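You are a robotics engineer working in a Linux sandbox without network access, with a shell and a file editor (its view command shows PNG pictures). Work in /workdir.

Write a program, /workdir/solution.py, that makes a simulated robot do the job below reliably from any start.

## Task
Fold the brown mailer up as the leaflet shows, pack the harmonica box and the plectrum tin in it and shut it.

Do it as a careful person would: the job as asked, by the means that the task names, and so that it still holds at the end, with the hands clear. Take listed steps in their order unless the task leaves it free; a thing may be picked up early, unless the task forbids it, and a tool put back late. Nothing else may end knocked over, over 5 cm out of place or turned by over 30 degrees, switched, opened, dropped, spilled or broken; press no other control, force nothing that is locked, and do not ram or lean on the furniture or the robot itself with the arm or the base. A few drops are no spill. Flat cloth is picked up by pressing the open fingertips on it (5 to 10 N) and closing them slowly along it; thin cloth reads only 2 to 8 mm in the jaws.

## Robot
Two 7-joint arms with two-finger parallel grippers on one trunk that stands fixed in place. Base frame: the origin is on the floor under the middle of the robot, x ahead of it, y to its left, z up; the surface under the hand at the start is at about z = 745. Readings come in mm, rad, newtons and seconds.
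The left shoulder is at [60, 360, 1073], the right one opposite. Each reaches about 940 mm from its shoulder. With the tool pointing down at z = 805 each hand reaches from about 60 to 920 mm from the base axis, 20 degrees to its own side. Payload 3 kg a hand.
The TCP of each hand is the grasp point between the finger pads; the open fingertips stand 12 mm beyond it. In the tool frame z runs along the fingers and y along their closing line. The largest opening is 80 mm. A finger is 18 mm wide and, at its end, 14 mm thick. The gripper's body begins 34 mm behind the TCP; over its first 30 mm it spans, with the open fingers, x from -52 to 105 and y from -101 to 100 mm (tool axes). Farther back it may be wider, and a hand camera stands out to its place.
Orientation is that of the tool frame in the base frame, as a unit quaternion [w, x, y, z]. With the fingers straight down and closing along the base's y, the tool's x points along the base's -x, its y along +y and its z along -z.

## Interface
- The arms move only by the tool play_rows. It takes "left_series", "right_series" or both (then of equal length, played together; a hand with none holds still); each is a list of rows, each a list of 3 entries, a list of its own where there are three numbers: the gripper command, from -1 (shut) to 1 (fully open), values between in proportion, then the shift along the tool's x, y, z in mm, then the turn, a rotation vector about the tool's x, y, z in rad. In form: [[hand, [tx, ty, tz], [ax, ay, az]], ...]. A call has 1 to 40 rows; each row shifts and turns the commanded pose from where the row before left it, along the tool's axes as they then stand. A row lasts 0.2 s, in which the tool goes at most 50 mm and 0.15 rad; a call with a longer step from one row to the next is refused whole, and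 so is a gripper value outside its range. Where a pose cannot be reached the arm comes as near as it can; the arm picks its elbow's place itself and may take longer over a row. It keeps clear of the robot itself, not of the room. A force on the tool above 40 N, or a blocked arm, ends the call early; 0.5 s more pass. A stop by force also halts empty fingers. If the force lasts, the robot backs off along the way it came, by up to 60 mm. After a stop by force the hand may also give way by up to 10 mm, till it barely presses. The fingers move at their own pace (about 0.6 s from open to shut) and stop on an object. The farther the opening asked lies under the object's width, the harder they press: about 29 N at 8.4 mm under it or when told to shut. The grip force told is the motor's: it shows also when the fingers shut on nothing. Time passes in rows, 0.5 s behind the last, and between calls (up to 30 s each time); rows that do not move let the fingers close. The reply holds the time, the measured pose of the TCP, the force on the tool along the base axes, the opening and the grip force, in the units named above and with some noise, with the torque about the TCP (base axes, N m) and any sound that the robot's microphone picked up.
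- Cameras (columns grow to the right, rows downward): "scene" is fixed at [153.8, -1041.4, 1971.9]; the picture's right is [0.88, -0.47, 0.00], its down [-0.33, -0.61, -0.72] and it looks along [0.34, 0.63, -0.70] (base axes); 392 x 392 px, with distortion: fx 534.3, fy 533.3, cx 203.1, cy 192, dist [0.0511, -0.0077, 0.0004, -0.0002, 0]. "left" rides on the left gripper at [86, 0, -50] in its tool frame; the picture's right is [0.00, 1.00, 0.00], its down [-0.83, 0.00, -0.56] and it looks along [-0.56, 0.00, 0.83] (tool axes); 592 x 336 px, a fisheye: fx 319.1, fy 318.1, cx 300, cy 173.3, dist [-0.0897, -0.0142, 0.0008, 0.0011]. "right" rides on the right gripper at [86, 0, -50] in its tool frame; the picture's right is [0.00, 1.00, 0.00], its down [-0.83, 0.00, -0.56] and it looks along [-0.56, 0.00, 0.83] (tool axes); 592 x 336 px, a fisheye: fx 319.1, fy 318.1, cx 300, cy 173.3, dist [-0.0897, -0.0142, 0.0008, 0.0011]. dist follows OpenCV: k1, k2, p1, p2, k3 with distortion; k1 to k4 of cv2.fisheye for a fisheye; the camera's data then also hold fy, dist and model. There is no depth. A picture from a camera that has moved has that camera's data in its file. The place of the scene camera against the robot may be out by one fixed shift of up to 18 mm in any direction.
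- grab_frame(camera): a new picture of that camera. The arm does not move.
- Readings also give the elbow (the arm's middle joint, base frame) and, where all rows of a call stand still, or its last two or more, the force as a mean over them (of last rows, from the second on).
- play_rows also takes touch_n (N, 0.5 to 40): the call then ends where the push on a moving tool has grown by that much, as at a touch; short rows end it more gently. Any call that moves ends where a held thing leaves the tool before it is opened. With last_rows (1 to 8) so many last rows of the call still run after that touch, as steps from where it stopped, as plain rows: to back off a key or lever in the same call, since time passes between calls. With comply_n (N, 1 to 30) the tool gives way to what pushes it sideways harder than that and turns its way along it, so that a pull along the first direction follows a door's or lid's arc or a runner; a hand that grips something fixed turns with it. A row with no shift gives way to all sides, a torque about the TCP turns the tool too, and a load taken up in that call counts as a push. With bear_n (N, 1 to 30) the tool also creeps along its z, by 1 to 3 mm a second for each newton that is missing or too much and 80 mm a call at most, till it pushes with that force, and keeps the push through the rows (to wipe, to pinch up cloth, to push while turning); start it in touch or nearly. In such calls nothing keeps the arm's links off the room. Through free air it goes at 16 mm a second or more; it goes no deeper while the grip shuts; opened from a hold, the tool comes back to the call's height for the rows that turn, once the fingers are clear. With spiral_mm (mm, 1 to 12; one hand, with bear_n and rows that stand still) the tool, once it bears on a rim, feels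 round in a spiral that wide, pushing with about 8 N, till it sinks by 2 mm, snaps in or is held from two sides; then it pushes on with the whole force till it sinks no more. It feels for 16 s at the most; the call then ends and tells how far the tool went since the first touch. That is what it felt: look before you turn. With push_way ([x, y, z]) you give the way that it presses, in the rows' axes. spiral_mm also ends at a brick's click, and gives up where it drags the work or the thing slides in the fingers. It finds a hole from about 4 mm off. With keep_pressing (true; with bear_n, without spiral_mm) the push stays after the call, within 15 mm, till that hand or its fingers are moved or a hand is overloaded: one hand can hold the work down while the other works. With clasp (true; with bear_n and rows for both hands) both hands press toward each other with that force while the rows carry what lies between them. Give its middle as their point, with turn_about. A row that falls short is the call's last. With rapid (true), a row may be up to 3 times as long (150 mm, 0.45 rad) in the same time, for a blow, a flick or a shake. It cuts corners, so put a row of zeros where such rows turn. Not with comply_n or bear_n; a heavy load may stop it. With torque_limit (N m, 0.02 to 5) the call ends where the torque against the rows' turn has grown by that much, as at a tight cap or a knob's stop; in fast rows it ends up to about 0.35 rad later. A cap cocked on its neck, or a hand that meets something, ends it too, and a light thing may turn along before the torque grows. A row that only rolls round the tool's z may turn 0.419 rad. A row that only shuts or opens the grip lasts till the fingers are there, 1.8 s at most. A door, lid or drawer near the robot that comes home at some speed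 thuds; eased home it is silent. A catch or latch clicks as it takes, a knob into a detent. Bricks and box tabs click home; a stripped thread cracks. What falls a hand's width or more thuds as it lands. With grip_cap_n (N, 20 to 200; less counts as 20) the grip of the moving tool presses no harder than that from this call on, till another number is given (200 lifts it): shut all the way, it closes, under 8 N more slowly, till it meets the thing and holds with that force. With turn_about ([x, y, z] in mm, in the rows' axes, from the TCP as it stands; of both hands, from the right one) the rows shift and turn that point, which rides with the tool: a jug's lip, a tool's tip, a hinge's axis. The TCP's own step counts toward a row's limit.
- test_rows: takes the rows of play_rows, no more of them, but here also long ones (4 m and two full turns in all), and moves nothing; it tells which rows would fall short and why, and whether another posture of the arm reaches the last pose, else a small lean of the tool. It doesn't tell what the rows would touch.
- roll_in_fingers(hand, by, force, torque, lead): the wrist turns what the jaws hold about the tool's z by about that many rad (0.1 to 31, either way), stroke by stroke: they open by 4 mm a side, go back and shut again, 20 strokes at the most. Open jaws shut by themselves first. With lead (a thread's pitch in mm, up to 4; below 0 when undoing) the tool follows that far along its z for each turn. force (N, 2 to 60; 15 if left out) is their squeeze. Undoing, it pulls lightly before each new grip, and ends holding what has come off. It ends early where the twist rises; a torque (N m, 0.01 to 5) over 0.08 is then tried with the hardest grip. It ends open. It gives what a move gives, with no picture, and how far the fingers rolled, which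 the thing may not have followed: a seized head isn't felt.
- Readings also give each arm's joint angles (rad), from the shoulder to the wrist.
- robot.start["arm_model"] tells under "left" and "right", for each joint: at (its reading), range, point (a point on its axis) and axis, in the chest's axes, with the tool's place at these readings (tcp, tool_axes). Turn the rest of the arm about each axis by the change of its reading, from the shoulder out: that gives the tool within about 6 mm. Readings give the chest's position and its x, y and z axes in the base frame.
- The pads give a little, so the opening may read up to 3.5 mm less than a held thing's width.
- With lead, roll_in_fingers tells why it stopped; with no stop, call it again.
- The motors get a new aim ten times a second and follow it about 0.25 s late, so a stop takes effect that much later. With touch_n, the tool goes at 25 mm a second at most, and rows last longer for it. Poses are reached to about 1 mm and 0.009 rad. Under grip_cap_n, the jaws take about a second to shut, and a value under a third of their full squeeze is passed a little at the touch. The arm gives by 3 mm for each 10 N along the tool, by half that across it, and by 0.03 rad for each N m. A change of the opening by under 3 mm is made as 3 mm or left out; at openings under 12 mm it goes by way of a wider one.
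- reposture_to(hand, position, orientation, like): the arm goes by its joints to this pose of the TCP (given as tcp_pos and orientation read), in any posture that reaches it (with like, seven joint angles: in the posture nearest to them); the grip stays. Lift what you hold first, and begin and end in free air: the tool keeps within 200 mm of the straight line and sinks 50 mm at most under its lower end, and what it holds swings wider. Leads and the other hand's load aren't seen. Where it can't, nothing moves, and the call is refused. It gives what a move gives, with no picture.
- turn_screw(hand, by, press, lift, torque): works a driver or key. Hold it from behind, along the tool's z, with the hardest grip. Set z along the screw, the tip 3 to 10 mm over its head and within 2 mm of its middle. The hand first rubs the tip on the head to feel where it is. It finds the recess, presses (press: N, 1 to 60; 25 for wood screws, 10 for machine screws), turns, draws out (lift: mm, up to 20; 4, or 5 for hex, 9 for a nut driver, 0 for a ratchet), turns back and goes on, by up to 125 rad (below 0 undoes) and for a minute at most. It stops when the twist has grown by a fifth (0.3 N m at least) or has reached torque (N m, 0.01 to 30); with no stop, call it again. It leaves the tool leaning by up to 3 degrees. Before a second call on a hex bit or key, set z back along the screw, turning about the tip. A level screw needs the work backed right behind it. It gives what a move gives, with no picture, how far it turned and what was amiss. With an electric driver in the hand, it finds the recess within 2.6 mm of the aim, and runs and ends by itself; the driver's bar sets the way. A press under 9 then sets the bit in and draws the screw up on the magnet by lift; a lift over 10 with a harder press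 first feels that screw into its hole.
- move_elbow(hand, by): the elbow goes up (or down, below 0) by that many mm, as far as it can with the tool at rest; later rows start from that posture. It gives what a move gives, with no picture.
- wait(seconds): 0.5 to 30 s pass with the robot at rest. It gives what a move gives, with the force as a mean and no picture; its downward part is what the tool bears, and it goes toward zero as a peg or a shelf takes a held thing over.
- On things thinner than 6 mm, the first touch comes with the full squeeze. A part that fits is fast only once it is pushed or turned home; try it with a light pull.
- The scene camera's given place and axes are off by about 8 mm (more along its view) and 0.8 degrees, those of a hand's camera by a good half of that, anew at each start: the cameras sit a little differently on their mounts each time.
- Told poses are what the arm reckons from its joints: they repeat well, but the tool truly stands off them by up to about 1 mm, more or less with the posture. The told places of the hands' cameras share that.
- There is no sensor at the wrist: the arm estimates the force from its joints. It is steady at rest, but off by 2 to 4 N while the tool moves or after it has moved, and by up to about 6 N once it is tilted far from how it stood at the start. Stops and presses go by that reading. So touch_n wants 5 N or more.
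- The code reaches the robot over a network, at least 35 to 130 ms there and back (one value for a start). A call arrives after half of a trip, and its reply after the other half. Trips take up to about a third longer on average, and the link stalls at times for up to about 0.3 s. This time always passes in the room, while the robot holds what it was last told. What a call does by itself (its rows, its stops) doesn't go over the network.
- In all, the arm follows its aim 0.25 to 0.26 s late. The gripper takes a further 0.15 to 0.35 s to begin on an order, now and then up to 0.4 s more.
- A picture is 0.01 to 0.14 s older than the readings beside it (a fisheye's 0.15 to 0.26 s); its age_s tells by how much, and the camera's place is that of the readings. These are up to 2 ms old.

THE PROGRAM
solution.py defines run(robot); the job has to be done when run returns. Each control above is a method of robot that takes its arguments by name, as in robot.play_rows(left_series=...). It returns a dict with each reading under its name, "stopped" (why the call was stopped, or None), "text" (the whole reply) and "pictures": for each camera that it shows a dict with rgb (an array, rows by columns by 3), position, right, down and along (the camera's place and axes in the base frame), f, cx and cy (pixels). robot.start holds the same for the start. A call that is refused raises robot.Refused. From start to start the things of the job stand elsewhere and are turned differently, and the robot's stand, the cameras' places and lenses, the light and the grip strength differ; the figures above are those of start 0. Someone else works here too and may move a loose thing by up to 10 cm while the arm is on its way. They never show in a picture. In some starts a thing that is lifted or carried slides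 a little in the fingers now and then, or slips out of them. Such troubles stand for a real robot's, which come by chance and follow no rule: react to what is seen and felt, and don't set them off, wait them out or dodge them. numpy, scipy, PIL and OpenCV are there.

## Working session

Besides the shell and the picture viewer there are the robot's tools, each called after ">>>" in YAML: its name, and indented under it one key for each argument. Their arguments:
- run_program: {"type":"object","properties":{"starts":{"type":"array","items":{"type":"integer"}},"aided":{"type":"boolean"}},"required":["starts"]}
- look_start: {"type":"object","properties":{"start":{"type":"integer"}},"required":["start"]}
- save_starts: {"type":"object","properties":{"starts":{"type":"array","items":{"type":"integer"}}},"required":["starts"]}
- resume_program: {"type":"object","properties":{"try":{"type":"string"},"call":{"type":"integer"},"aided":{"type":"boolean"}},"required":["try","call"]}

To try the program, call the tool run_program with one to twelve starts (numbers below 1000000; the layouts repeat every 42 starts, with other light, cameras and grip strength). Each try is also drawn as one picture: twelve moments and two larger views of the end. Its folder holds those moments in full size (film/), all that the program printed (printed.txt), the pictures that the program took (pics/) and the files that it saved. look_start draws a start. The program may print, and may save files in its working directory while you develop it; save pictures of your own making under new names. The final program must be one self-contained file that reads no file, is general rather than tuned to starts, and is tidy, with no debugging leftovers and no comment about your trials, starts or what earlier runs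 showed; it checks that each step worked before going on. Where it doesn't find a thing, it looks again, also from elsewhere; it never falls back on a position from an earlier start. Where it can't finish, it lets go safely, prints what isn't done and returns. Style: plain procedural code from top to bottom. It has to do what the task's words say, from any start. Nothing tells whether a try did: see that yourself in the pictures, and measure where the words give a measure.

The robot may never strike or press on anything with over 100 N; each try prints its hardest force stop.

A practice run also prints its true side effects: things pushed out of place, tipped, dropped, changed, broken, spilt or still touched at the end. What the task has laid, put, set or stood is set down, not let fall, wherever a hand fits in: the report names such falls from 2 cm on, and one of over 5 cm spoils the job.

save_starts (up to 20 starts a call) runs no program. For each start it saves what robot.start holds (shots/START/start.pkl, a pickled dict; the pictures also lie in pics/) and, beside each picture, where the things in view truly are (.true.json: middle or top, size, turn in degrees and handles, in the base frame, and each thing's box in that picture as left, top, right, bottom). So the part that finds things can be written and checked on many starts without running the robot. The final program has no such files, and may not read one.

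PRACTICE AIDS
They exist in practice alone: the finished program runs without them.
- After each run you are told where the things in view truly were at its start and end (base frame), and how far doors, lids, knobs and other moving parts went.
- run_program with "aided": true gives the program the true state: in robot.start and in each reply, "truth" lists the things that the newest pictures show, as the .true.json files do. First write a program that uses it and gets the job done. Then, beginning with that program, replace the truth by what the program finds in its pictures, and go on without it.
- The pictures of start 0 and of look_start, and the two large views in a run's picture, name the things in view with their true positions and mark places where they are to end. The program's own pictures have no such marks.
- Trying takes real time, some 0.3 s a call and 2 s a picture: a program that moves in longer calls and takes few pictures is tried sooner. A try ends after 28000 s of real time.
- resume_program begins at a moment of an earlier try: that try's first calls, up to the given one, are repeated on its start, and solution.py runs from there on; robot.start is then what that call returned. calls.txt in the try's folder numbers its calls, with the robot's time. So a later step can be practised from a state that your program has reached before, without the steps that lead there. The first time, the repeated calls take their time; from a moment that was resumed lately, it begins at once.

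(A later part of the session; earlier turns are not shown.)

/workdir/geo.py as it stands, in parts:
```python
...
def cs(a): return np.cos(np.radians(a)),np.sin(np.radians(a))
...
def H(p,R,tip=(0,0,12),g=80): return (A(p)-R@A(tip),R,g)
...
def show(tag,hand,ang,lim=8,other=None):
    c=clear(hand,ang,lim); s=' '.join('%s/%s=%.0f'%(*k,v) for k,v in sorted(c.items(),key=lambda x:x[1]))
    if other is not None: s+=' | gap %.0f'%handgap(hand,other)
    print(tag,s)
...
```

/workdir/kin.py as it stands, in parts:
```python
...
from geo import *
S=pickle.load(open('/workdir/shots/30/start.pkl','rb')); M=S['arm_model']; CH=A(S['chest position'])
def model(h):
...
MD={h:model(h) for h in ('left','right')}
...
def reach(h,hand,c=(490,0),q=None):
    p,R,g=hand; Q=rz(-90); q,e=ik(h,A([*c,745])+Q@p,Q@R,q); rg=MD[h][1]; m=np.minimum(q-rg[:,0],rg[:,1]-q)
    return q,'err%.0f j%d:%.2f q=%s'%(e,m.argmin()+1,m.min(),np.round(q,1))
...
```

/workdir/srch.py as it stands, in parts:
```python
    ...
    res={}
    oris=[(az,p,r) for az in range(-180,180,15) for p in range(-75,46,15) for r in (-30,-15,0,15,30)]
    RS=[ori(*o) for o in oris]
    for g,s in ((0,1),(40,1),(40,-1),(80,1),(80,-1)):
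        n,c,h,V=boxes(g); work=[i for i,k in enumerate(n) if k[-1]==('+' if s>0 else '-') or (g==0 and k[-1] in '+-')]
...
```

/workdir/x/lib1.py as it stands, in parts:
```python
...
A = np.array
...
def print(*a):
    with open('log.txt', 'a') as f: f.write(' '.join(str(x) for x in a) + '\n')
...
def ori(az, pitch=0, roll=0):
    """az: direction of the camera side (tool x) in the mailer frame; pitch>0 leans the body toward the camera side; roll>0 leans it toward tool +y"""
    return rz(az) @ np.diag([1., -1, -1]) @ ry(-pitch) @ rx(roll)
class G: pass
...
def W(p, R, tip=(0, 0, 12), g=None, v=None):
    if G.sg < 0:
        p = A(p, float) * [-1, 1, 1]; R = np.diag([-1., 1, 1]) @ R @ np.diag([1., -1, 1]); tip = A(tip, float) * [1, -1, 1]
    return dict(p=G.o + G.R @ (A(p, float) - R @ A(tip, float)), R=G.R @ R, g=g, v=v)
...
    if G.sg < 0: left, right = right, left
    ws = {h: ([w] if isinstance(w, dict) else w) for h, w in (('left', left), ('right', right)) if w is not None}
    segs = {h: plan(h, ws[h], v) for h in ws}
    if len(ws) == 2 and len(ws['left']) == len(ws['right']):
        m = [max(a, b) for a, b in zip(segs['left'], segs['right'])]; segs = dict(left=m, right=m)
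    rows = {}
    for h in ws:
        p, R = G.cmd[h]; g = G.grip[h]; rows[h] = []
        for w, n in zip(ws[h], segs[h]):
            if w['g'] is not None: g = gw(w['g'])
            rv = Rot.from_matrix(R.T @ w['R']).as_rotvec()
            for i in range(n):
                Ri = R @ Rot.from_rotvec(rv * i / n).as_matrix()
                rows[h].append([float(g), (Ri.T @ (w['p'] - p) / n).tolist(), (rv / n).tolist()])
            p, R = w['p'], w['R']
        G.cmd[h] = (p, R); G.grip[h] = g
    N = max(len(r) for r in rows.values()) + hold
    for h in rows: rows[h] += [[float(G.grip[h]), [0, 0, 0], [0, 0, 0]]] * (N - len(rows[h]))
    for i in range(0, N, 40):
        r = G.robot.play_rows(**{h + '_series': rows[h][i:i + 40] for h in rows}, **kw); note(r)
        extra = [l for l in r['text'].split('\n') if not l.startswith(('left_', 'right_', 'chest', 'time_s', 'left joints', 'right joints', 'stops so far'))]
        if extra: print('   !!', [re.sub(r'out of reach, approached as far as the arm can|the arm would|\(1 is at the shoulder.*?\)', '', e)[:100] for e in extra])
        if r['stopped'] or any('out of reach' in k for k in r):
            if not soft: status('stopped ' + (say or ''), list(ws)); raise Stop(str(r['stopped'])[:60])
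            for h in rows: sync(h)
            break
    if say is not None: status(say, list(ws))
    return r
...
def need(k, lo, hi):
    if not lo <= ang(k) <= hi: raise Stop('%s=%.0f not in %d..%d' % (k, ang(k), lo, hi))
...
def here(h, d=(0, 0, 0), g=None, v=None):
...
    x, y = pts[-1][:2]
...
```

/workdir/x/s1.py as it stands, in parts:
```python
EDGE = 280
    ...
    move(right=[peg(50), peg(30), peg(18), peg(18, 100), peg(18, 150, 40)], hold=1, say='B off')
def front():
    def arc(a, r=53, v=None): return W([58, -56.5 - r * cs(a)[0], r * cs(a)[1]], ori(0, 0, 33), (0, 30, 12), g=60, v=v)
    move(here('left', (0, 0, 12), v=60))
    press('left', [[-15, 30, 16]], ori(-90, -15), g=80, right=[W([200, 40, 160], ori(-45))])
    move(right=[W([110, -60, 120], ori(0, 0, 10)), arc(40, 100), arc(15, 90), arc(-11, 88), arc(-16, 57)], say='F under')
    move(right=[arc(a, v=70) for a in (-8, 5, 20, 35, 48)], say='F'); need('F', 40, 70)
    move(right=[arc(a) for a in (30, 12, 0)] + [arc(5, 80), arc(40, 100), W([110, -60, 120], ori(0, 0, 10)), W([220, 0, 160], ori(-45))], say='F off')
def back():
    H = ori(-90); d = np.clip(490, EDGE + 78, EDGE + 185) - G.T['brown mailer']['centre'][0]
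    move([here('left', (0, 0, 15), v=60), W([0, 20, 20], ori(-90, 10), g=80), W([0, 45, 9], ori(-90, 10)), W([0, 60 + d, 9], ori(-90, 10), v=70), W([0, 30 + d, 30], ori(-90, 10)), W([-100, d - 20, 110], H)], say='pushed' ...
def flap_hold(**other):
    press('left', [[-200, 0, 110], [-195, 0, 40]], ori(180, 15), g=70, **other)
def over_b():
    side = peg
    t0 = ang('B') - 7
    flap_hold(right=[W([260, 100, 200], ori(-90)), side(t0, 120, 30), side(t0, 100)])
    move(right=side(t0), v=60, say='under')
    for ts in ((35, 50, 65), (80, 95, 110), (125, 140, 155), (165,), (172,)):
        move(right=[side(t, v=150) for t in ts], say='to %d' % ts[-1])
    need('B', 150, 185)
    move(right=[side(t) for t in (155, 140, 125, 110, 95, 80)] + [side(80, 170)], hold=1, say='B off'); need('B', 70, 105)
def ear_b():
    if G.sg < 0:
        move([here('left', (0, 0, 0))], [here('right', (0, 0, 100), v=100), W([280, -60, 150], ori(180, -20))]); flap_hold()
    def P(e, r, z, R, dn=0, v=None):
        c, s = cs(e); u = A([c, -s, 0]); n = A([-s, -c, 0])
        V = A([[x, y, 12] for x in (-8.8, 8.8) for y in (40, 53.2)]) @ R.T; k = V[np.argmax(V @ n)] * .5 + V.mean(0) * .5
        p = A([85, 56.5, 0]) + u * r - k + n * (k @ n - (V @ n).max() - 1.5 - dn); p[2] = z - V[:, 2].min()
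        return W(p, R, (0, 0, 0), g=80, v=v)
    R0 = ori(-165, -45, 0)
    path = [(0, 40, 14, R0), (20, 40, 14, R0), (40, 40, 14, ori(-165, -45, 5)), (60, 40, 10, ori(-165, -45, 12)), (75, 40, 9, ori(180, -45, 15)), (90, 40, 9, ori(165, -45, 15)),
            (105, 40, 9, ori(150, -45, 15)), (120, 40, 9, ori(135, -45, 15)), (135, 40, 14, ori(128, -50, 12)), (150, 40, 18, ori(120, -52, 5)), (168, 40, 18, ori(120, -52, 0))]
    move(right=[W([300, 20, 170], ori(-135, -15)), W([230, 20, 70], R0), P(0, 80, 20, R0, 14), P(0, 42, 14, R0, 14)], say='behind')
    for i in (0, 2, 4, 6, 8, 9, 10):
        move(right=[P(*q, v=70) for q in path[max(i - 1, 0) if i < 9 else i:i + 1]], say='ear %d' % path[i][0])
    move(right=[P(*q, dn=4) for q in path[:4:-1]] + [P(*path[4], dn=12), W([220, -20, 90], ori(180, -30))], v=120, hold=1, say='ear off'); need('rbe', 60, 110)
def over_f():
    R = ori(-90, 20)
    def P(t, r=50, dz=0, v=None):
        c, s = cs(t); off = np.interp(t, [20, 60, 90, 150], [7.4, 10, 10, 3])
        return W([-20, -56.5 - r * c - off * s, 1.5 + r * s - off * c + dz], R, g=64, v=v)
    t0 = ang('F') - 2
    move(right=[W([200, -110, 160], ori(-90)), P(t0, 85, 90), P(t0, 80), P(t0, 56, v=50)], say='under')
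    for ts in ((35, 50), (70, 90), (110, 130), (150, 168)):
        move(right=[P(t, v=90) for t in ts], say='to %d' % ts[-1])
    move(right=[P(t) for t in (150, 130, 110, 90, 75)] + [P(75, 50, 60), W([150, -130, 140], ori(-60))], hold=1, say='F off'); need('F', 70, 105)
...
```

```bash
cd /workdir && sed -i "s/if extra: print/if any(extra): print/" x/lib1.py && cat > /tmp/a.py <<'EOF'
import sys; sys.path.insert(0,'/workdir')
from kin import *
Mx=np.diag([-1.,1,1]); My=np.diag([1.,-1,1])
for p in (-30,-45,-60):
  for r in (0,15):
    q={h:MD[h][0].copy() for h in MD}; out=[]
    for az in range(-90,-271,-15):
        s=''
        for h in ('right','left'):
            R=ori(az,p*min(1,(-90-az)/60),r); P=A([75,35,15.]); tip=A([0,46,12.])
            if h=='left': R=Mx@R@My; P=Mx@P; tip=My@tip
            q[h],t=reach(h,H(P,R,tip),(470,10),q[h]); s+=' '+t.split(' q=')[0].replace('err0 ','')
        if az<=-180: out.append('%d:%s'%(az%360,s))
    print(p,r,' | '.join(out)); print('     ',np.round(q['right'],1),np.round(q['left'],1))
EOF
python3 /tmp/a.py
```

```text
-30 0 180: j4:0.69 j4:0.66 | 165: j4:0.73 j4:0.70 | 150: j5:0.70 j5:0.70 | 135: j5:0.55 j5:0.54 | 120: j5:0.50 j5:0.49 | 105: j5:0.47 j5:0.45 | 90: j6:0.30 j6:0.35
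      [ 1.2  0.8 -0.4  1.9  2.4 -0.3  1.7] [ 1.3  0.8 -0.4  1.9  2.5 -0.2  1.7]
-30 15 180: j4:0.75 j4:0.72 | 165: j4:0.71 j4:0.68 | 150: j4:0.71 j4:0.68 | 135: j4:0.76 j4:0.72 | 120: j5:0.61 j5:0.62 | 105: j5:0.44 j5:0.43 | 90: j5:0.33 j5:0.33
      [ 1.4  0.7 -0.5  2.1  2.5  0.1  1.6] [ 1.4  0.7 -0.6  2.1  2.5  0.1  1.5]
-45 0 180: j4:0.68 j4:0.66 | 165: j4:0.68 j4:0.65 | 150: j5:0.37 j5:0.39 | 135: j5:0.14 j5:0.14 | 120: j5:0.10 j5:0.09 | 105: j5:0.14 j5:0.12 | 90: j5:0.18 j5:0.16
      [ 1.8  1.1 -0.8  1.9  2.7 -0.1  1.8] [ 1.8  1.1 -0.9  2.   2.7 -0.   1.8]
-45 15 180: j4:0.76 j4:0.74 | 165: j4:0.70 j4:0.67 | 150: j4:0.68 j4:0.65 | 135: j5:0.50 j5:0.53 | 120: j5:0.18 j5:0.19 | 105: j5:0.06 j5:0.05 | 90: j5:0.03 j5:0.02
      [ 1.9  1.1 -1.   2.2  2.8  0.3  1.7] [ 1.9  1.1 -1.   2.2  2.8  0.4  1.7]
-60 0 180: j4:0.68 j4:0.66 | 165: j4:0.63 j4:0.61 | 150: j5:0.30 j5:0.34 | 135: err24 j5:0.02 err15 j5:0.02 | 120: err103 j5:0.02 err91 j5:0.02 | 105: err97 j2:0.02 err87 j2:0.02 | 90: err143 j2:0.02 err131 j2:0.02
      [-0.7  1.7  1.1  2.4  2.8  1.7 -1.5] [-0.8  1.7  1.1  2.5  2.8  1.7 -1.5]
-60 15 180: j4:0.79 j4:0.77 | 165: j4:0.69 j4:0.67 | 150: j4:0.63 j4:0.61 | 135: j5:0.36 j5:0.41 | 120: err13 j5:0.02 err3 j5:0.02 | 105: err90 j5:0.02 err79 j5:0.02 | 90: err87 j2:0.02 err78 j2:0.02
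      [-0.9  1.7  1.1  2.5  2.8  1.3 -1.4] [-1.   1.7  1.   2.5  2.8  1.3 -1.4]
```

```bash
cd /workdir && python3 - <<'EOF'
s=open('srch.py').read()
s=s.replace("    oris=[(az,p,r) for az in range(-180,180,15) for p in range(-75,46,15) for r in (-30,-15,0,15,30)]\n","""    import kin; oris=[]
    for p in range(-60,41,10):
        for r in (-30,-15,0,15,30):
            for azs in (range(-90,-286,-15),range(-75,91,15)):
                q=None
                for az in azs:
                    f=min(1,abs(az+90)/60+.3)
                    for ff in ((f,1) if f<1 else (1,)): q,t=kin.reach('right',H([90,35,15],ori(az,p*ff,r*ff),(0,46,12)),(470,10),q)
                    if t.startswith('err0') and float(t.split(':')[1][:4])>=.3: oris.append((az,p,r))
    print(len(oris))
""").replace("((0,1),(40,1),(40,-1),(80,1),(80,-1))","eval(sys.argv[3])")
open('srch.py','w').write(s)
EOF
(timeout 550 python3 srch.py 22 0 "((80,1),(0,1))" > /tmp/s1.txt &  timeout 550 python3 srch.py 22 0 "((80,-1),(40,1))" > /tmp/s2.txt; wait); cat /tmp/s1.txt; echo; cat /tmp/s2.txt
```

```text
1046
80 1 88 0:(-150,-40,-15) z40 s7 15:(-165,-30,0) z18 s9 30:(-180,-40,0) z18 s9 45:(-195,-40,0) z18 s9 60:(-210,-40,0) z18 s9 75:(-210,-40,0) z18 s9 90:(-225,-40,15) z8 s10 105:(-225,-40,15) z8 s10 120:(-225,-50,15) z18 s9 135:(-240,-50,30) z18 s9 150:(-240,-60,30) z18 s6 165:(-240,-60,30) z18 s2
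0 1 70 0:(-195,-40,15) z8 s10 15:(-210,-50,15) z18 s10 30:(-240,-50,30) z28 s8 45:(-255,-40,30) z28 s8 60:(-270,-30,30) z28 s4 75:(75,-30,30) z18 s2 90:(60,-40,30) z40 s1 105:(60,-50,15) z18 s10 120:(60,-50,15) z18 s9 135:(60,-60,15) z28 s7 150:(60,-60,15) z28 s7 165:(60,-60,15) z28 s7

1046
80 -1 72 0:(-180,-50,0) z18 s9 15:(-195,-50,0) z18 s9 30:(-225,-50,15) z28 s6 45:(-240,-40,15) z28 s3 60:(-255,-30,15) z28 s1 75:(90,-40,15) z40 s8 90:(75,-50,15) z40 s8 105:(90,-50,0) z18 s9 120:(75,-50,0) z28 s8 135:(75,-50,0) z18 s9 150:(90,-60,0) z28 s8 165:(60,-60,15) z40 s6
40 1 61 0:(-120,-30,-30) z40 s7 15:(-135,-40,-30) z40 s7 30:(-150,-50,-15) z28 s8 45:(-150,-50,-15) z28 s8 60:(-180,-50,0) z18 s9 75:(-180,-50,0) z18 s7 90:(-210,-50,15) z18 s8 105:(-210,-50,15) z18 s7 120:(-225,-50,15) z18 s8 135:(-240,-60,30) z28 s7 150:(-225,-50,15) z8 s4 165:(-240,-60,30) z18 s-2
```

```bash
cd /workdir && cat > /tmp/a.py <<'EOF'
import sys; sys.path.insert(0,'/workdir')
from geo import *
def P(e, r, z, R, dn=0):
    c, s = cs(e); u = A([c, -s, 0]); n = A([-s, -c, 0])
    V = A([[x, y, 12] for x in (-8.8, 8.8) for y in (40, 53.2)]) @ R.T; k = V[np.argmax(V @ n)] * .5 + V.mean(0) * .5
    p = A([85, 56.5, 0]) + u * r - k + n * (k @ n - (V @ n).max() - 1.5 - dn); p[2] = z - V[:, 2].min()
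    return H(p, R, (0, 0, 0))
for e,z,o in ((0,16,(190,-42,0)),(20,16,(190,-42,0)),(40,15,(185,-42,0)),(60,12,(175,-42,8)),(80,10,(160,-42,12)),(100,10,(148,-44,15)),(120,12,(138,-47,17)),(140,14,(133,-50,20)),(155,14,(130,-50,22)),(170,14,(130,-50,22))):
    h=P(e,38,z,ori(*o))
    for B in ((90,98) if e<100 else (90,80)): show('%d B%d'%(e,B),h,dict(B=B,F=22,rbe=e),10)
EOF
python3 /tmp/a.py
```

```text
0 B90 tip+/rbe=-0 fl+/rbe=2 ba+/rbe=9
0 B98 cam/rw=-1 brk/rw=1 tip+/rbe=4 fl+/rbe=8
20 B90 tip+/rbe=-0 fl+/rbe=6
20 B98 tip+/rbe=4 cam/rw=7
40 B90 tip+/rbe=0 fl+/rbe=9
40 B98 tip+/rbe=3
60 B90 tip+/rbe=-0 tip+/ro=9
60 B98 tip+/rbe=2 tip+/ro=9
80 B90 tip+/rbe=0 tip+/ro=7
80 B98 tip+/rbe=1 tip+/ro=7
100 B90 tip+/rbe=-0 tip+/ro=7 tip+/floor=9
100 B80 tip+/rbe=1 tip+/ro=7 tip+/floor=9
120 B90 tip+/rbe=-0 tip+/floor=9
120 B80 tip+/rbe=2 tip+/floor=9
140 B90 tip+/rbe=0
140 B80 tip+/rbe=3
155 B90 tip+/rbe=0 body2/rw=5 body/rw=5 cam/L=9 body/rbe=9 body/B=10
155 B80 tip+/rbe=4
170 B90 body2/rw=-1 body/rw=-1 tip+/rbe=0 cam/L=0 body/rbe=1 body/B=1 fl+/rbe=4 ba+/rbe=4 fl+/B=5 ba+/B=5 tip+/B=6 body/L=8
170 B80 tip+/rbe=4 body/rw=4 body2/rw=5 body/rbe=7 body/B=7
```

```bash
cd /workdir && python3 - <<'EOF'
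s=open('x/s1.py').read()
a=s.index("    R0 = ori(-165, -45, 0)"); b=s.index("def over_f")
s=s[:a]+'''    path = [(e, 38, z, ori(*o)) for e, z, o in ((0,16,(198,-42,0)),(20,16,(194,-42,0)),(40,15,(185,-42,0)),(60,12,(175,-42,8)),(80,10,(160,-42,12)),(100,10,(148,-44,15)),(120,12,(138,-47,17)),(140,14,(133,-50,20)),(155,14,(130,-50,22)),(170,14,(130,-50,22)),(185,14,(130,-50,22)))]
    R0 = path[0][3]
    move(right=[W([300, 20, 170], ori(-135, -15)), W([230, 20, 70], R0), P(0, 80, 20, R0, 14), P(0, 40, 16, R0, 14)], say='behind')
    for a, b in ((0, 2), (2, 4), (4, 6), (6, 8), (8, 9), (9, 10), (10, 11)):
        move(right=[P(*q, v=70) for q in path[a:b]], say='ear %d' % path[b - 1][0])
    move(right=[P(*q, dn=4) for q in path[8:3:-1]] + [P(*path[4], dn=12), W([220, -20, 90], ori(180, -30)), W([280, -40, 150], ori(-135, -15))], v=120, hold=1, say='ear off'); need('rbe', 60, 110)
def swap():
    move([here('left', (0, 0, 0)), W([-260, -40, 150], ori(-90)), W([-230, -20, 130], ori(-150, 10))], [here('right', (0, 0, 60), v=100), W([260, -40, 150], ori(-90)), W([280, -40, 150], ori(-90))]); flap_hold()
'''+s[b:]
a=s.index("    if G.sg < 0:\n        move([here"); b=s.index("    def P(e, r, z, R")
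s=s[:a]+s[b:]
s=s.replace("move(right=[W([110, -60, 120], ori(0, 0, 10)), arc(40, 100)","move(right=[W([90, -40, 130], ori(0, 0, 5)), arc(40, 100)")
open('x/s1.py','w').write(s)
EOF
python3 dry.py 358 10 edge front back 465,10 over_b ear_b swap- ear_b- over_f- ear_f- swap ear_f; ./go front back over_b ear_b; cut -c1-60 runs/021_start198/calls.txt | tr '\n' ';'
```

```text
edge
front
   F under arms=156.93@5
   F off rj4=0.09@11
back
over_b
ear_b
swap-
ear_b-
over_f-
   under lj7=0.02@13 errl=-12.01@14
ear_f-
swap
ear_f
1 2.6 s play_rows;2 2.6 s grab_frame;3 5.6 s play_rows;4 9.0 s play_rows;5 13.2 s play_rows;6 14.6 s play_rows;7 16.0 s play_rows;8 17.5 s play_rows;9 19.1 s play_rows;10 22.1 s play_rows;11 25.1 s play_rows;12 25.9 s play_rows;13 28.6 s play_rows;14 30.2 s play_rows;15 32.6 s play_rows;16 32.7 s grab_frame;
```

```bash
cd /workdir && sed -i 's/arc(40, 100), W(\[110, -60, 120\], ori(0, 0, 10)), W(\[220, 0, 160\], ori(-45))/arc(40, 100), W([100, -40, 130], ori(0, 0, 5)), W([220, 30, 160], ori(-45))/; s/W(\[90, -40, 130\], ori(0, 0, 5))/W([100, -45, 130], ori(0, 0, 8))/' x/s1.py && ./go front back over_b ear_b
```

```text
(no output)
```

>>> resume_program:
  try: "021_start198"
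  call: 11
  aided: true

```text
start 198: the program ran to its end; ended at 35 s after 6 calls; force stops 0; side effects: band mailer is still touched; picture: runs/022_start198/film.png
truly, at the start (base frame, mm): brown mailer middle [469.0, 6.0, 746.0], turned -92.0 degrees; harmonica box middle [598.0, 214.0, 756.0], turned -112.0 degrees; brown mailer inside top [473.0, 6.0, 748.0], turned -92.0 degrees; plectrum tin middle [643.0, -279.0, 754.0], turned -165.0 degrees; brown mailer right inner wall middle [462.0, -183.0, 746.0], turned to 0.0 degrees (shut 90.0, open 0.0); brown mailer left lid wing middle [647.0, 100.0, 746.0], turned to 0.0 degrees (shut 90.0, open 0.0); brown mailer right wall top middle [463.0, -149.0, 746.0], turned to -0.0 degrees (shut 90.0, open 0.0); brown mailer left back ear middle [559.0, 113.0, 746.0], turned to 0.0 degrees (shut 90.0, open 0.0); brown mailer right outer wall middle [465.0, -114.0, 746.0], turned to -0.0 degrees (shut 90.0, open 0.0); brown mailer left inner wall middle [475.0, 195.0, 746.0], turned to 0.0 degrees (shut 90.0, open 0.0); reel nut middle [390.0, -405.0, 752.0], turned -90.0 degrees; brown mailer left wall top middle [474.0, 161.0, 746.0], turned to 0.0 degrees (shut 90.0, open 0.0); reel table middle [465.0, -420.0, 752.0], turned -90.0 degrees; brown mailer right front ear middle [378.0, -101.0, 746.0], turned to -0.0 degrees (shut 90.0, open 0.0); brown mailer left outer wall middle [473.0, 126.0, 746.0], turned to -0.0 degrees (shut 90.0, open 0.0); brown mailer right back ear middle [552.0, -107.0, 746.0], turned to 0.0 degrees (shut 90.0, open 0.0)
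truly, at the end (base frame, mm): brown mailer middle [354.0, 10.0, 746.0], turned -92.0 degrees; harmonica box middle [598.0, 214.0, 756.0], turned -112.0 degrees; brown mailer inside top [358.0, 10.0, 748.0], turned -92.0 degrees; plectrum tin middle [643.0, -279.0, 754.0], turned -165.0 degrees; brown mailer back wall middle [439.0, 7.0, 760.0], turned to 25.8 degrees (shut 90.0, open 0.0); brown mailer right front ear middle [263.0, -96.0, 747.0], turned to 0.0 degrees (shut 90.0, open 0.0); brown mailer front wall middle [267.0, 14.0, 747.0], turned to 1.2 degrees (shut 90.0, open 0.0); brown mailer left back ear middle [442.0, 117.0, 760.0], turned to 0.0 degrees (shut 90.0, open 0.0); brown mailer left outer wall middle [359.0, 130.0, 747.0], turned to 0.0 degrees (shut 90.0, open 0.0); brown mailer right back ear middle [433.0, -103.0, 760.0], turned to 0.0 degrees (shut 90.0, open 0.0); brown mailer lid middle [517.0, 4.0, 798.0], turned to 0.6 degrees (shut 90.0, open 0.0); brown mailer right outer wall middle [349.0, -109.0, 747.0], turned to 0.0 degrees (shut 90.0, open 0.0); brown mailer left wall top middle [361.0, 165.0, 747.0], turned to 0.0 degrees (shut 90.0, open 0.0); brown mailer left front ear middle [272.0, 124.0, 747.0], turned to 0.2 degrees (shut 90.0, open 0.0); brown mailer right wall top middle [348.0, -144.0, 747.0], turned to -0.0 degrees (shut 90.0, open 0.0); brown mailer left lid wing middle [521.0, 104.0, 798.0], turned to 0.0 degrees (shut 90.0, open 0.0)
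truly, parts that move: brown mailer right inner wall turns from 90 (shut) to 0 (open) degrees: 0 at the start, 0 to 0 on the way, 0 at the end; brown mailer left lid wing turns from 90 (shut) to 0 (open) degrees: 0 at the start, 0 to 0 on the way, 0 at the end; brown mailer right wall top turns from 90 (shut) to 0 (open) degrees: -0 at the start, -0 to -0 on the way, -0 at the end; brown mailer left back ear turns from 90 (shut) to 0 (open) degrees: 0 at the start, 0 to 0 on the way, 0 at the end; brown mailer right outer wall turns from 90 (shut) to 0 (open) degrees: -0 at the start, -0 to -0 on the way, 0 at the end; brown mailer left inner wall turns from 90 (shut) to 0 (open) degrees: 0 at the start, 0 to 0.1 on the way, 0.1 at the end; brown mailer left wall top turns from 90 (shut) to 0 (open) degrees: 0 at the start, 0 to 0 on the way, 0 at the end; brown mailer right front ear turns from 90 (shut) to 0 (open) degrees: -0 at the start, -0 to -0 on the way, 0 at the end
```

```bash
cd /workdir && ./lg
```

```text
== /workdir/runs/022_start198
0 31s hold |l F-2,-8,17 > B=26
   !! ["right hand : row 14 (row 14:  meet the robot's body; short by 12.0 mm and 0.0 rad)"]
1 35s stopped F under |r F1,-1,1 e0,-32,11 > 
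STOP None
```

```bash
cd /workdir && python3 - <<'EOF'
s=open('x/s1.py').read()
a=s.index("def front():"); b=s.index("def flap_hold")
s=s[:a]+'''def back():
    H = ori(-90, 10); d = np.clip(490, EDGE + 78, EDGE + 185) - G.T['brown mailer']['centre'][0]
    move([here('left', (0, 0, 15), v=60), W([0, 20, 20], H, g=80), W([0, 45, 9], H), W([0, 60 + d, 9], H, v=70), W([0, 30 + d, 30], H), W([-20, 30 + d, 70], ori(-90))], hold=1, say='pushed')
def front():
    H = ori(-90)
    def arc(a, r=49, v=None): return W([48, -56.5 - r * cs(a)[0], r * cs(a)[1]], ori(0, 0, 48), (0, 40, 12), g=80, v=v)
    move([W([-25, 100, 60], H, g=80), W([-25, 100, 36], H), W([-25, 105, 4], H, v=40)], [W([200, -20, 160], ori(-45)), W([100, -100, 130], ori(0, 0, 25)), arc(35, 100), arc(17, 85)], hold=1, say='seesaw')
    move(right=arc(30, v=60), say='under')
    move([W([-25, 100, 45], H, v=50), W([-25, 10, 45], H)], say='down')
    press('left', [[-25, 10, 40]], ori(-90, -10), g=80)
    move(right=[arc(a, v=70) for a in (38, 46)], say='F'); need('F', 40, 70)
    move(right=[arc(a) for a in (30, 18)] + [arc(15, 80), arc(40, 105), W([100, -100, 130], ori(0, 0, 25)), W([220, 0, 160], ori(-45))], say='F off')
    move(here('left', (0, 0, 70), v=100))
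'''+s[b:]
s=s.replace("press('left', [[-200, 0, 110], [-195, 0, 40]]","press('left', [[-200, 0, 90], [-195, 0, 40]]")
open('x/s1.py','w').write(s)
EOF
python3 dry.py 465 10 front over_b; ./go back front over_b ear_b
```

```text
front
   down hands=5.23@7
   hold hands=9.58@0
   F hands=13.72@1
   F off hands=19.98@0
over_b
```

```bash
cd /workdir && ls -la . x && cat x/lib1.py
```

```text
.:
total 104
drwxr-xr-x  9 agent agent  4096 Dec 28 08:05 .
drwxr-xr-x 22 root  root   4096 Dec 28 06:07 ..
drwxr-xr-x  2 agent agent  4096 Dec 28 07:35 __pycache__
-rwxr-xr-x  1 agent agent  1382 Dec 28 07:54 an
-rw-r--r--  1 agent agent  1436 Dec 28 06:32 dev.py
-rw-r--r--  1 agent agent  2748 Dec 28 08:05 dry.py
-rw-r--r--  1 agent agent  6197 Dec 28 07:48 geo.py
-rwxr-xr-x  1 agent agent   400 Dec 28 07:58 go
-rw-r--r--  1 agent agent  1597 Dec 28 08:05 kin.py
-rwxr-xr-x  1 agent agent   522 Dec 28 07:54 lg
-rwxr-xr-x  1 agent agent    44 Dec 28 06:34 mk
drwxr-xr-x  2 agent agent  4096 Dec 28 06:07 pics
drwxr-xr-x 38 agent agent  4096 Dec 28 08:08 runs
drwxr-xr-x 52 agent agent  4096 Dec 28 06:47 shots
-rw-r--r--  1 agent agent 12762 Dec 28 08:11 solution.py
-rw-r--r--  1 agent agent  3522 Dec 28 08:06 srch.py
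drwxr-xr-x  3 agent agent  4096 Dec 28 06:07 start0
-rw-r--r--  1 agent agent   383 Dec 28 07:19 t1.py
drwxr-xr-x  2 agent agent  4096 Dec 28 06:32 v
drwxr-xr-x  2 agent agent  4096 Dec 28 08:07 x

x:
total 68
drwxr-xr-x 2 agent agent 4096 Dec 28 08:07 .
drwxr-xr-x 9 agent agent 4096 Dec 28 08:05 ..
-rw-r--r-- 1 agent agent 2263 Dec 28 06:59 e1.py
-rw-r--r-- 1 agent agent 5467 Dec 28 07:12 e2.py
-rw-r--r-- 1 agent agent 5797 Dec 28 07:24 e3.py
-rw-r--r-- 1 agent agent 1317 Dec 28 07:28 e4.py
-rw-r--r-- 1 agent agent 6566 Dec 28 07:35 e5.py
-rw-r--r-- 1 agent agent 6976 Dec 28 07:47 lib0.py
-rw-r--r-- 1 agent agent 7546 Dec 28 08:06 lib1.py
-rw-r--r-- 1 agent agent  101 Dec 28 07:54 run.py
-rw-r--r-- 1 agent agent 5134 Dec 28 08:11 s1.py
import numpy as np, pickle, re
from scipy.spatial.transform import Rotation as Rot
A = np.array
np.set_printoptions(suppress=True, precision=1)
def print(*a):
    with open('log.txt', 'a') as f: f.write(' '.join(str(x) for x in a) + '\n')
def mat(q): return Rot.from_quat([q[1], q[2], q[3], q[0]]).as_matrix()
def quat(R):
    q = Rot.from_matrix(R).as_quat(); return [float(q[3]), float(q[0]), float(q[1]), float(q[2])]
def rx(a): return Rot.from_euler('x', a, degrees=True).as_matrix()
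def ry(a): return Rot.from_euler('y', a, degrees=True).as_matrix()
def rz(a): return Rot.from_euler('z', a, degrees=True).as_matrix()
def ori(az, pitch=0, roll=0):
    """az: direction of the camera side (tool x) in the mailer frame; pitch>0 leans the body toward the camera side; roll>0 leans it toward tool +y"""
    return rz(az) @ np.diag([1., -1, -1]) @ ry(-pitch) @ rx(roll)
class G: pass
def init(robot):
    G.rec = []; G.robot = robot; G.r = robot.start; G.T = {}; G.pics = []; G.cmd = {}; G.grip = {}
    note(robot.start)
    for h in ('left', 'right'):
        sync(h); G.grip[h] = G.r[h + '_grip_width'] / 40 - 1
def sync(h): G.cmd[h] = (A(G.r[h + '_tcp_pos']), mat(G.r[h + '_orientation']))
def note(r):
    if 'left_tcp_pos' in r: G.r = r
    for t in r.get('truth', []): G.T[t['name'].replace('brown mailer ', '')] = t
def frame(c=None, yaw=None):
    t = G.T['brown mailer']
    G.o = A(list((t['centre'] if c is None else c)[:2]) + [745.]); G.yaw = t['yaw'] if yaw is None else yaw; G.R = rz(G.yaw)
def loc(p): return G.R.T @ (A(p) - G.o)
G.sg = 1
def W(p, R, tip=(0, 0, 12), g=None, v=None):
    if G.sg < 0:
        p = A(p, float) * [-1, 1, 1]; R = np.diag([-1., 1, 1]) @ R @ np.diag([1., -1, 1]); tip = A(tip, float) * [1, -1, 1]
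    return dict(p=G.o + G.R @ (A(p, float) - R @ A(tip, float)), R=G.R @ R, g=g, v=v)
def gw(w): return w / 40 - 1
def plan(h, ws, v):
    p, R = G.cmd[h]; g = G.grip[h]; segs = []
    for w in ws:
        vv = w['v'] or v
        n = max(1, np.linalg.norm(w['p'] - p) / (vv * .2), Rot.from_matrix(R.T @ w['R']).magnitude() / min(.14, vv * .2 / 150))
        segs.append(int(np.ceil(n - 1e-6))); p, R = w['p'], w['R']
    return segs
def move(left=None, right=None, v=200, hold=0, say=None, soft=False, **kw):
    if G.sg < 0: left, right = right, left
    ws = {h: ([w] if isinstance(w, dict) else w) for h, w in (('left', left), ('right', right)) if w is not None}
    segs = {h: plan(h, ws[h], v) for h in ws}
    if len(ws) == 2 and len(ws['left']) == len(ws['right']):
        m = [max(a, b) for a, b in zip(segs['left'], segs['right'])]; segs = dict(left=m, right=m)
    rows = {}
    for h in ws:
        p, R = G.cmd[h]; g = G.grip[h]; rows[h] = []
        for w, n in zip(ws[h], segs[h]):
            if w['g'] is not None: g = gw(w['g'])
            rv = Rot.from_matrix(R.T @ w['R']).as_rotvec()
            for i in range(n):
                Ri = R @ Rot.from_rotvec(rv * i / n).as_matrix()
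                rows[h].append([float(g), (Ri.T @ (w['p'] - p) / n).tolist(), (rv / n).tolist()])
            p, R = w['p'], w['R']
        G.cmd[h] = (p, R); G.grip[h] = g
    N = max(len(r) for r in rows.values()) + hold
    for h in rows: rows[h] += [[float(G.grip[h]), [0, 0, 0], [0, 0, 0]]] * (N - len(rows[h]))
    for i in range(0, N, 40):
        r = G.robot.play_rows(**{h + '_series': rows[h][i:i + 40] for h in rows}, **kw); note(r)
        extra = [l for l in r['text'].split('\n') if not l.startswith(('left_', 'right_', 'chest', 'time_s', 'left joints', 'right joints', 'stops so far'))]
        if any(extra): print('   !!', [re.sub(r'out of reach, approached as far as the arm can|the arm would|\(1 is at the shoulder.*?\)', '', e)[:100] for e in extra])
        if r['stopped'] or any('out of reach' in k for k in r):
            if not soft: status('stopped ' + (say or ''), list(ws)); raise Stop(str(r['stopped'])[:60])
            for h in rows: sync(h)
            break
    if say is not None: status(say, list(ws))
    return r
def status(say='', hands=('left', 'right')):
    s = '%d %.0fs %s' % (len(G.rec), G.r['time_s'], say)
    for h in hands:
        e = G.R.T @ (A(G.r[h + '_tcp_pos']) - G.cmd[h][0]); F = G.R.T @ A(G.r[h + '_wrist_force']); w = G.r[h + '_grip_width']
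        s += ' |%s F%d,%d,%d' % (h[0], *np.round(F))
        if np.linalg.norm(e) > 2.5: s += ' e%d,%d,%d' % tuple(np.round(e))
        if abs(w - 40 * G.grip[h] - 40) > 1.2: s += ' w%.1f' % w
    a = now(); old = G.rec[-1]['ang'] if G.rec else {}
    s += ' > ' + ' '.join('%s=%.0f' % (k, a[k]) for k in a if abs(a[k] - old.get(k, 0)) > 1.5)
    m = G.T['brown mailer']; c = loc(m['centre']) - [0, 0, 1]; dy = (m['yaw'] - G.yaw + 180) % 360 - 180
    if np.abs(c).max() > 1.6 or abs(dy) > 1 or m['tilt'] > 1: s += ' M%d,%d,%d y%d t%d' % (*np.round(c), dy, m['tilt'])
    G.rec.append(dict(say=say, ang=a, T=dict(G.T), o=G.o, R=G.R, r={k: v for k, v in G.r.items() if k.startswith(('left', 'right', 'time'))}))
    print(s)
SH = {'front wall': 'F', 'back wall': 'B', 'left front ear': 'lfe', 'right front ear': 'rfe', 'left back ear': 'lbe', 'right back ear': 'rbe', 'left outer wall': 'lo', 'left wall top': 'lt', 'left inner wall': 'li', 'right outer wall': 'ro', 'right wall top': 'rt', 'right inner wall': 'ri', 'lid': 'L', 'left lid wing': 'lw', 'right lid wing': 'rw', 'tuck flap': 'T'}
def now(): return {SH[k]: G.T[k]['now'] for k in SH if k in G.T}
def ang(k):
    if G.sg < 0 and k[0] in 'lr': k = {'l': 'r', 'r': 'l'}[k[0]] + k[1:]
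    return now()[k]
def need(k, lo, hi):
    if not lo <= ang(k) <= hi: raise Stop('%s=%.0f not in %d..%d' % (k, ang(k), lo, hi))
class Stop(Exception): pass
def snap(c='scene'):
    r = G.robot.grab_frame(camera=c); note(r); G.pics.append(r['pictures'][c]); return r['pictures'][c]
def wait(s): note(G.robot.wait(seconds=s))
def variant():
    x = G.robot.start['pictures']['scene']['position'][0]
    return int(np.argmin(np.abs(A([153.2, 234.1, 169.7, -116.5, 273.0, 258.9, 242.8]) - x)))
def real(h): return h if G.sg > 0 else {'left': 'right', 'right': 'left'}[h]
def here(h, d=(0, 0, 0), g=None, v=None):
    p, R = G.cmd[real(h)]; return dict(p=p + G.R @ (A(d, float) * [G.sg, 1, 1]), R=R, g=g, v=v)
def stages(robot, todo):
    init(robot); frame()
    try:
        for f, sg in todo:
            G.sg = sg; frame(); f(); print('#### end', f.__name__, sg, 't=%.1f' % G.r['time_s'], ' '.join('%s=%.0f' % kv for kv in now().items() if abs(kv[1]) > 1))
    except Stop as e:
        print('STOP', e); snap()
    finally:
        pickle.dump(G.rec, open('rec.pkl', 'wb'))
def cs(a): return np.cos(np.radians(a)), np.sin(np.radians(a))
def overview(h='left'):
    o = 'right' if h == 'left' else 'left'; sg = 1 if h == 'left' else -1
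    move(**{h: W([0, -110, 300], ori(-90)), o: W([sg * 380, -50, 300], ori(-90))}, hold=1); snap(h)
def shove(x):
    d = x - G.T['brown mailer']['centre'][0]; H = ori(-90); s = 1 if d < 0 else -1
    def both(y, z, v=None): return [W([k * 185, y, z], H, g=20, v=v) for k in (-1, 1)]
    def go(*ps, **kw): move([p[0] for p in ps], [p[1] for p in ps], **kw)
    go(both(s * 70, 60), both(s * 70, 6), hold=1); y = s * 60.5 + d
    go(both(s * 70, .6, 12), both(y, .6, 80), both(y + s * 8, 2), both(y + s * 8, 70)); frame()
def press(h, pts, R, f=15, z=3, g=None, say='hold', **other):
    x, y = pts[-1][:2]
    move(**{h: [W(p, R, g=g) for p in pts] + [W([x, y, z + 7], R, g=g)]}, **other, hold=1); move(**{h: W([x, y, z + .5], R)}, v=11); move(**{h: here(h)}, hold=3, bear_n=f, keep_pressing=True, say=say); sync(real(h))
```

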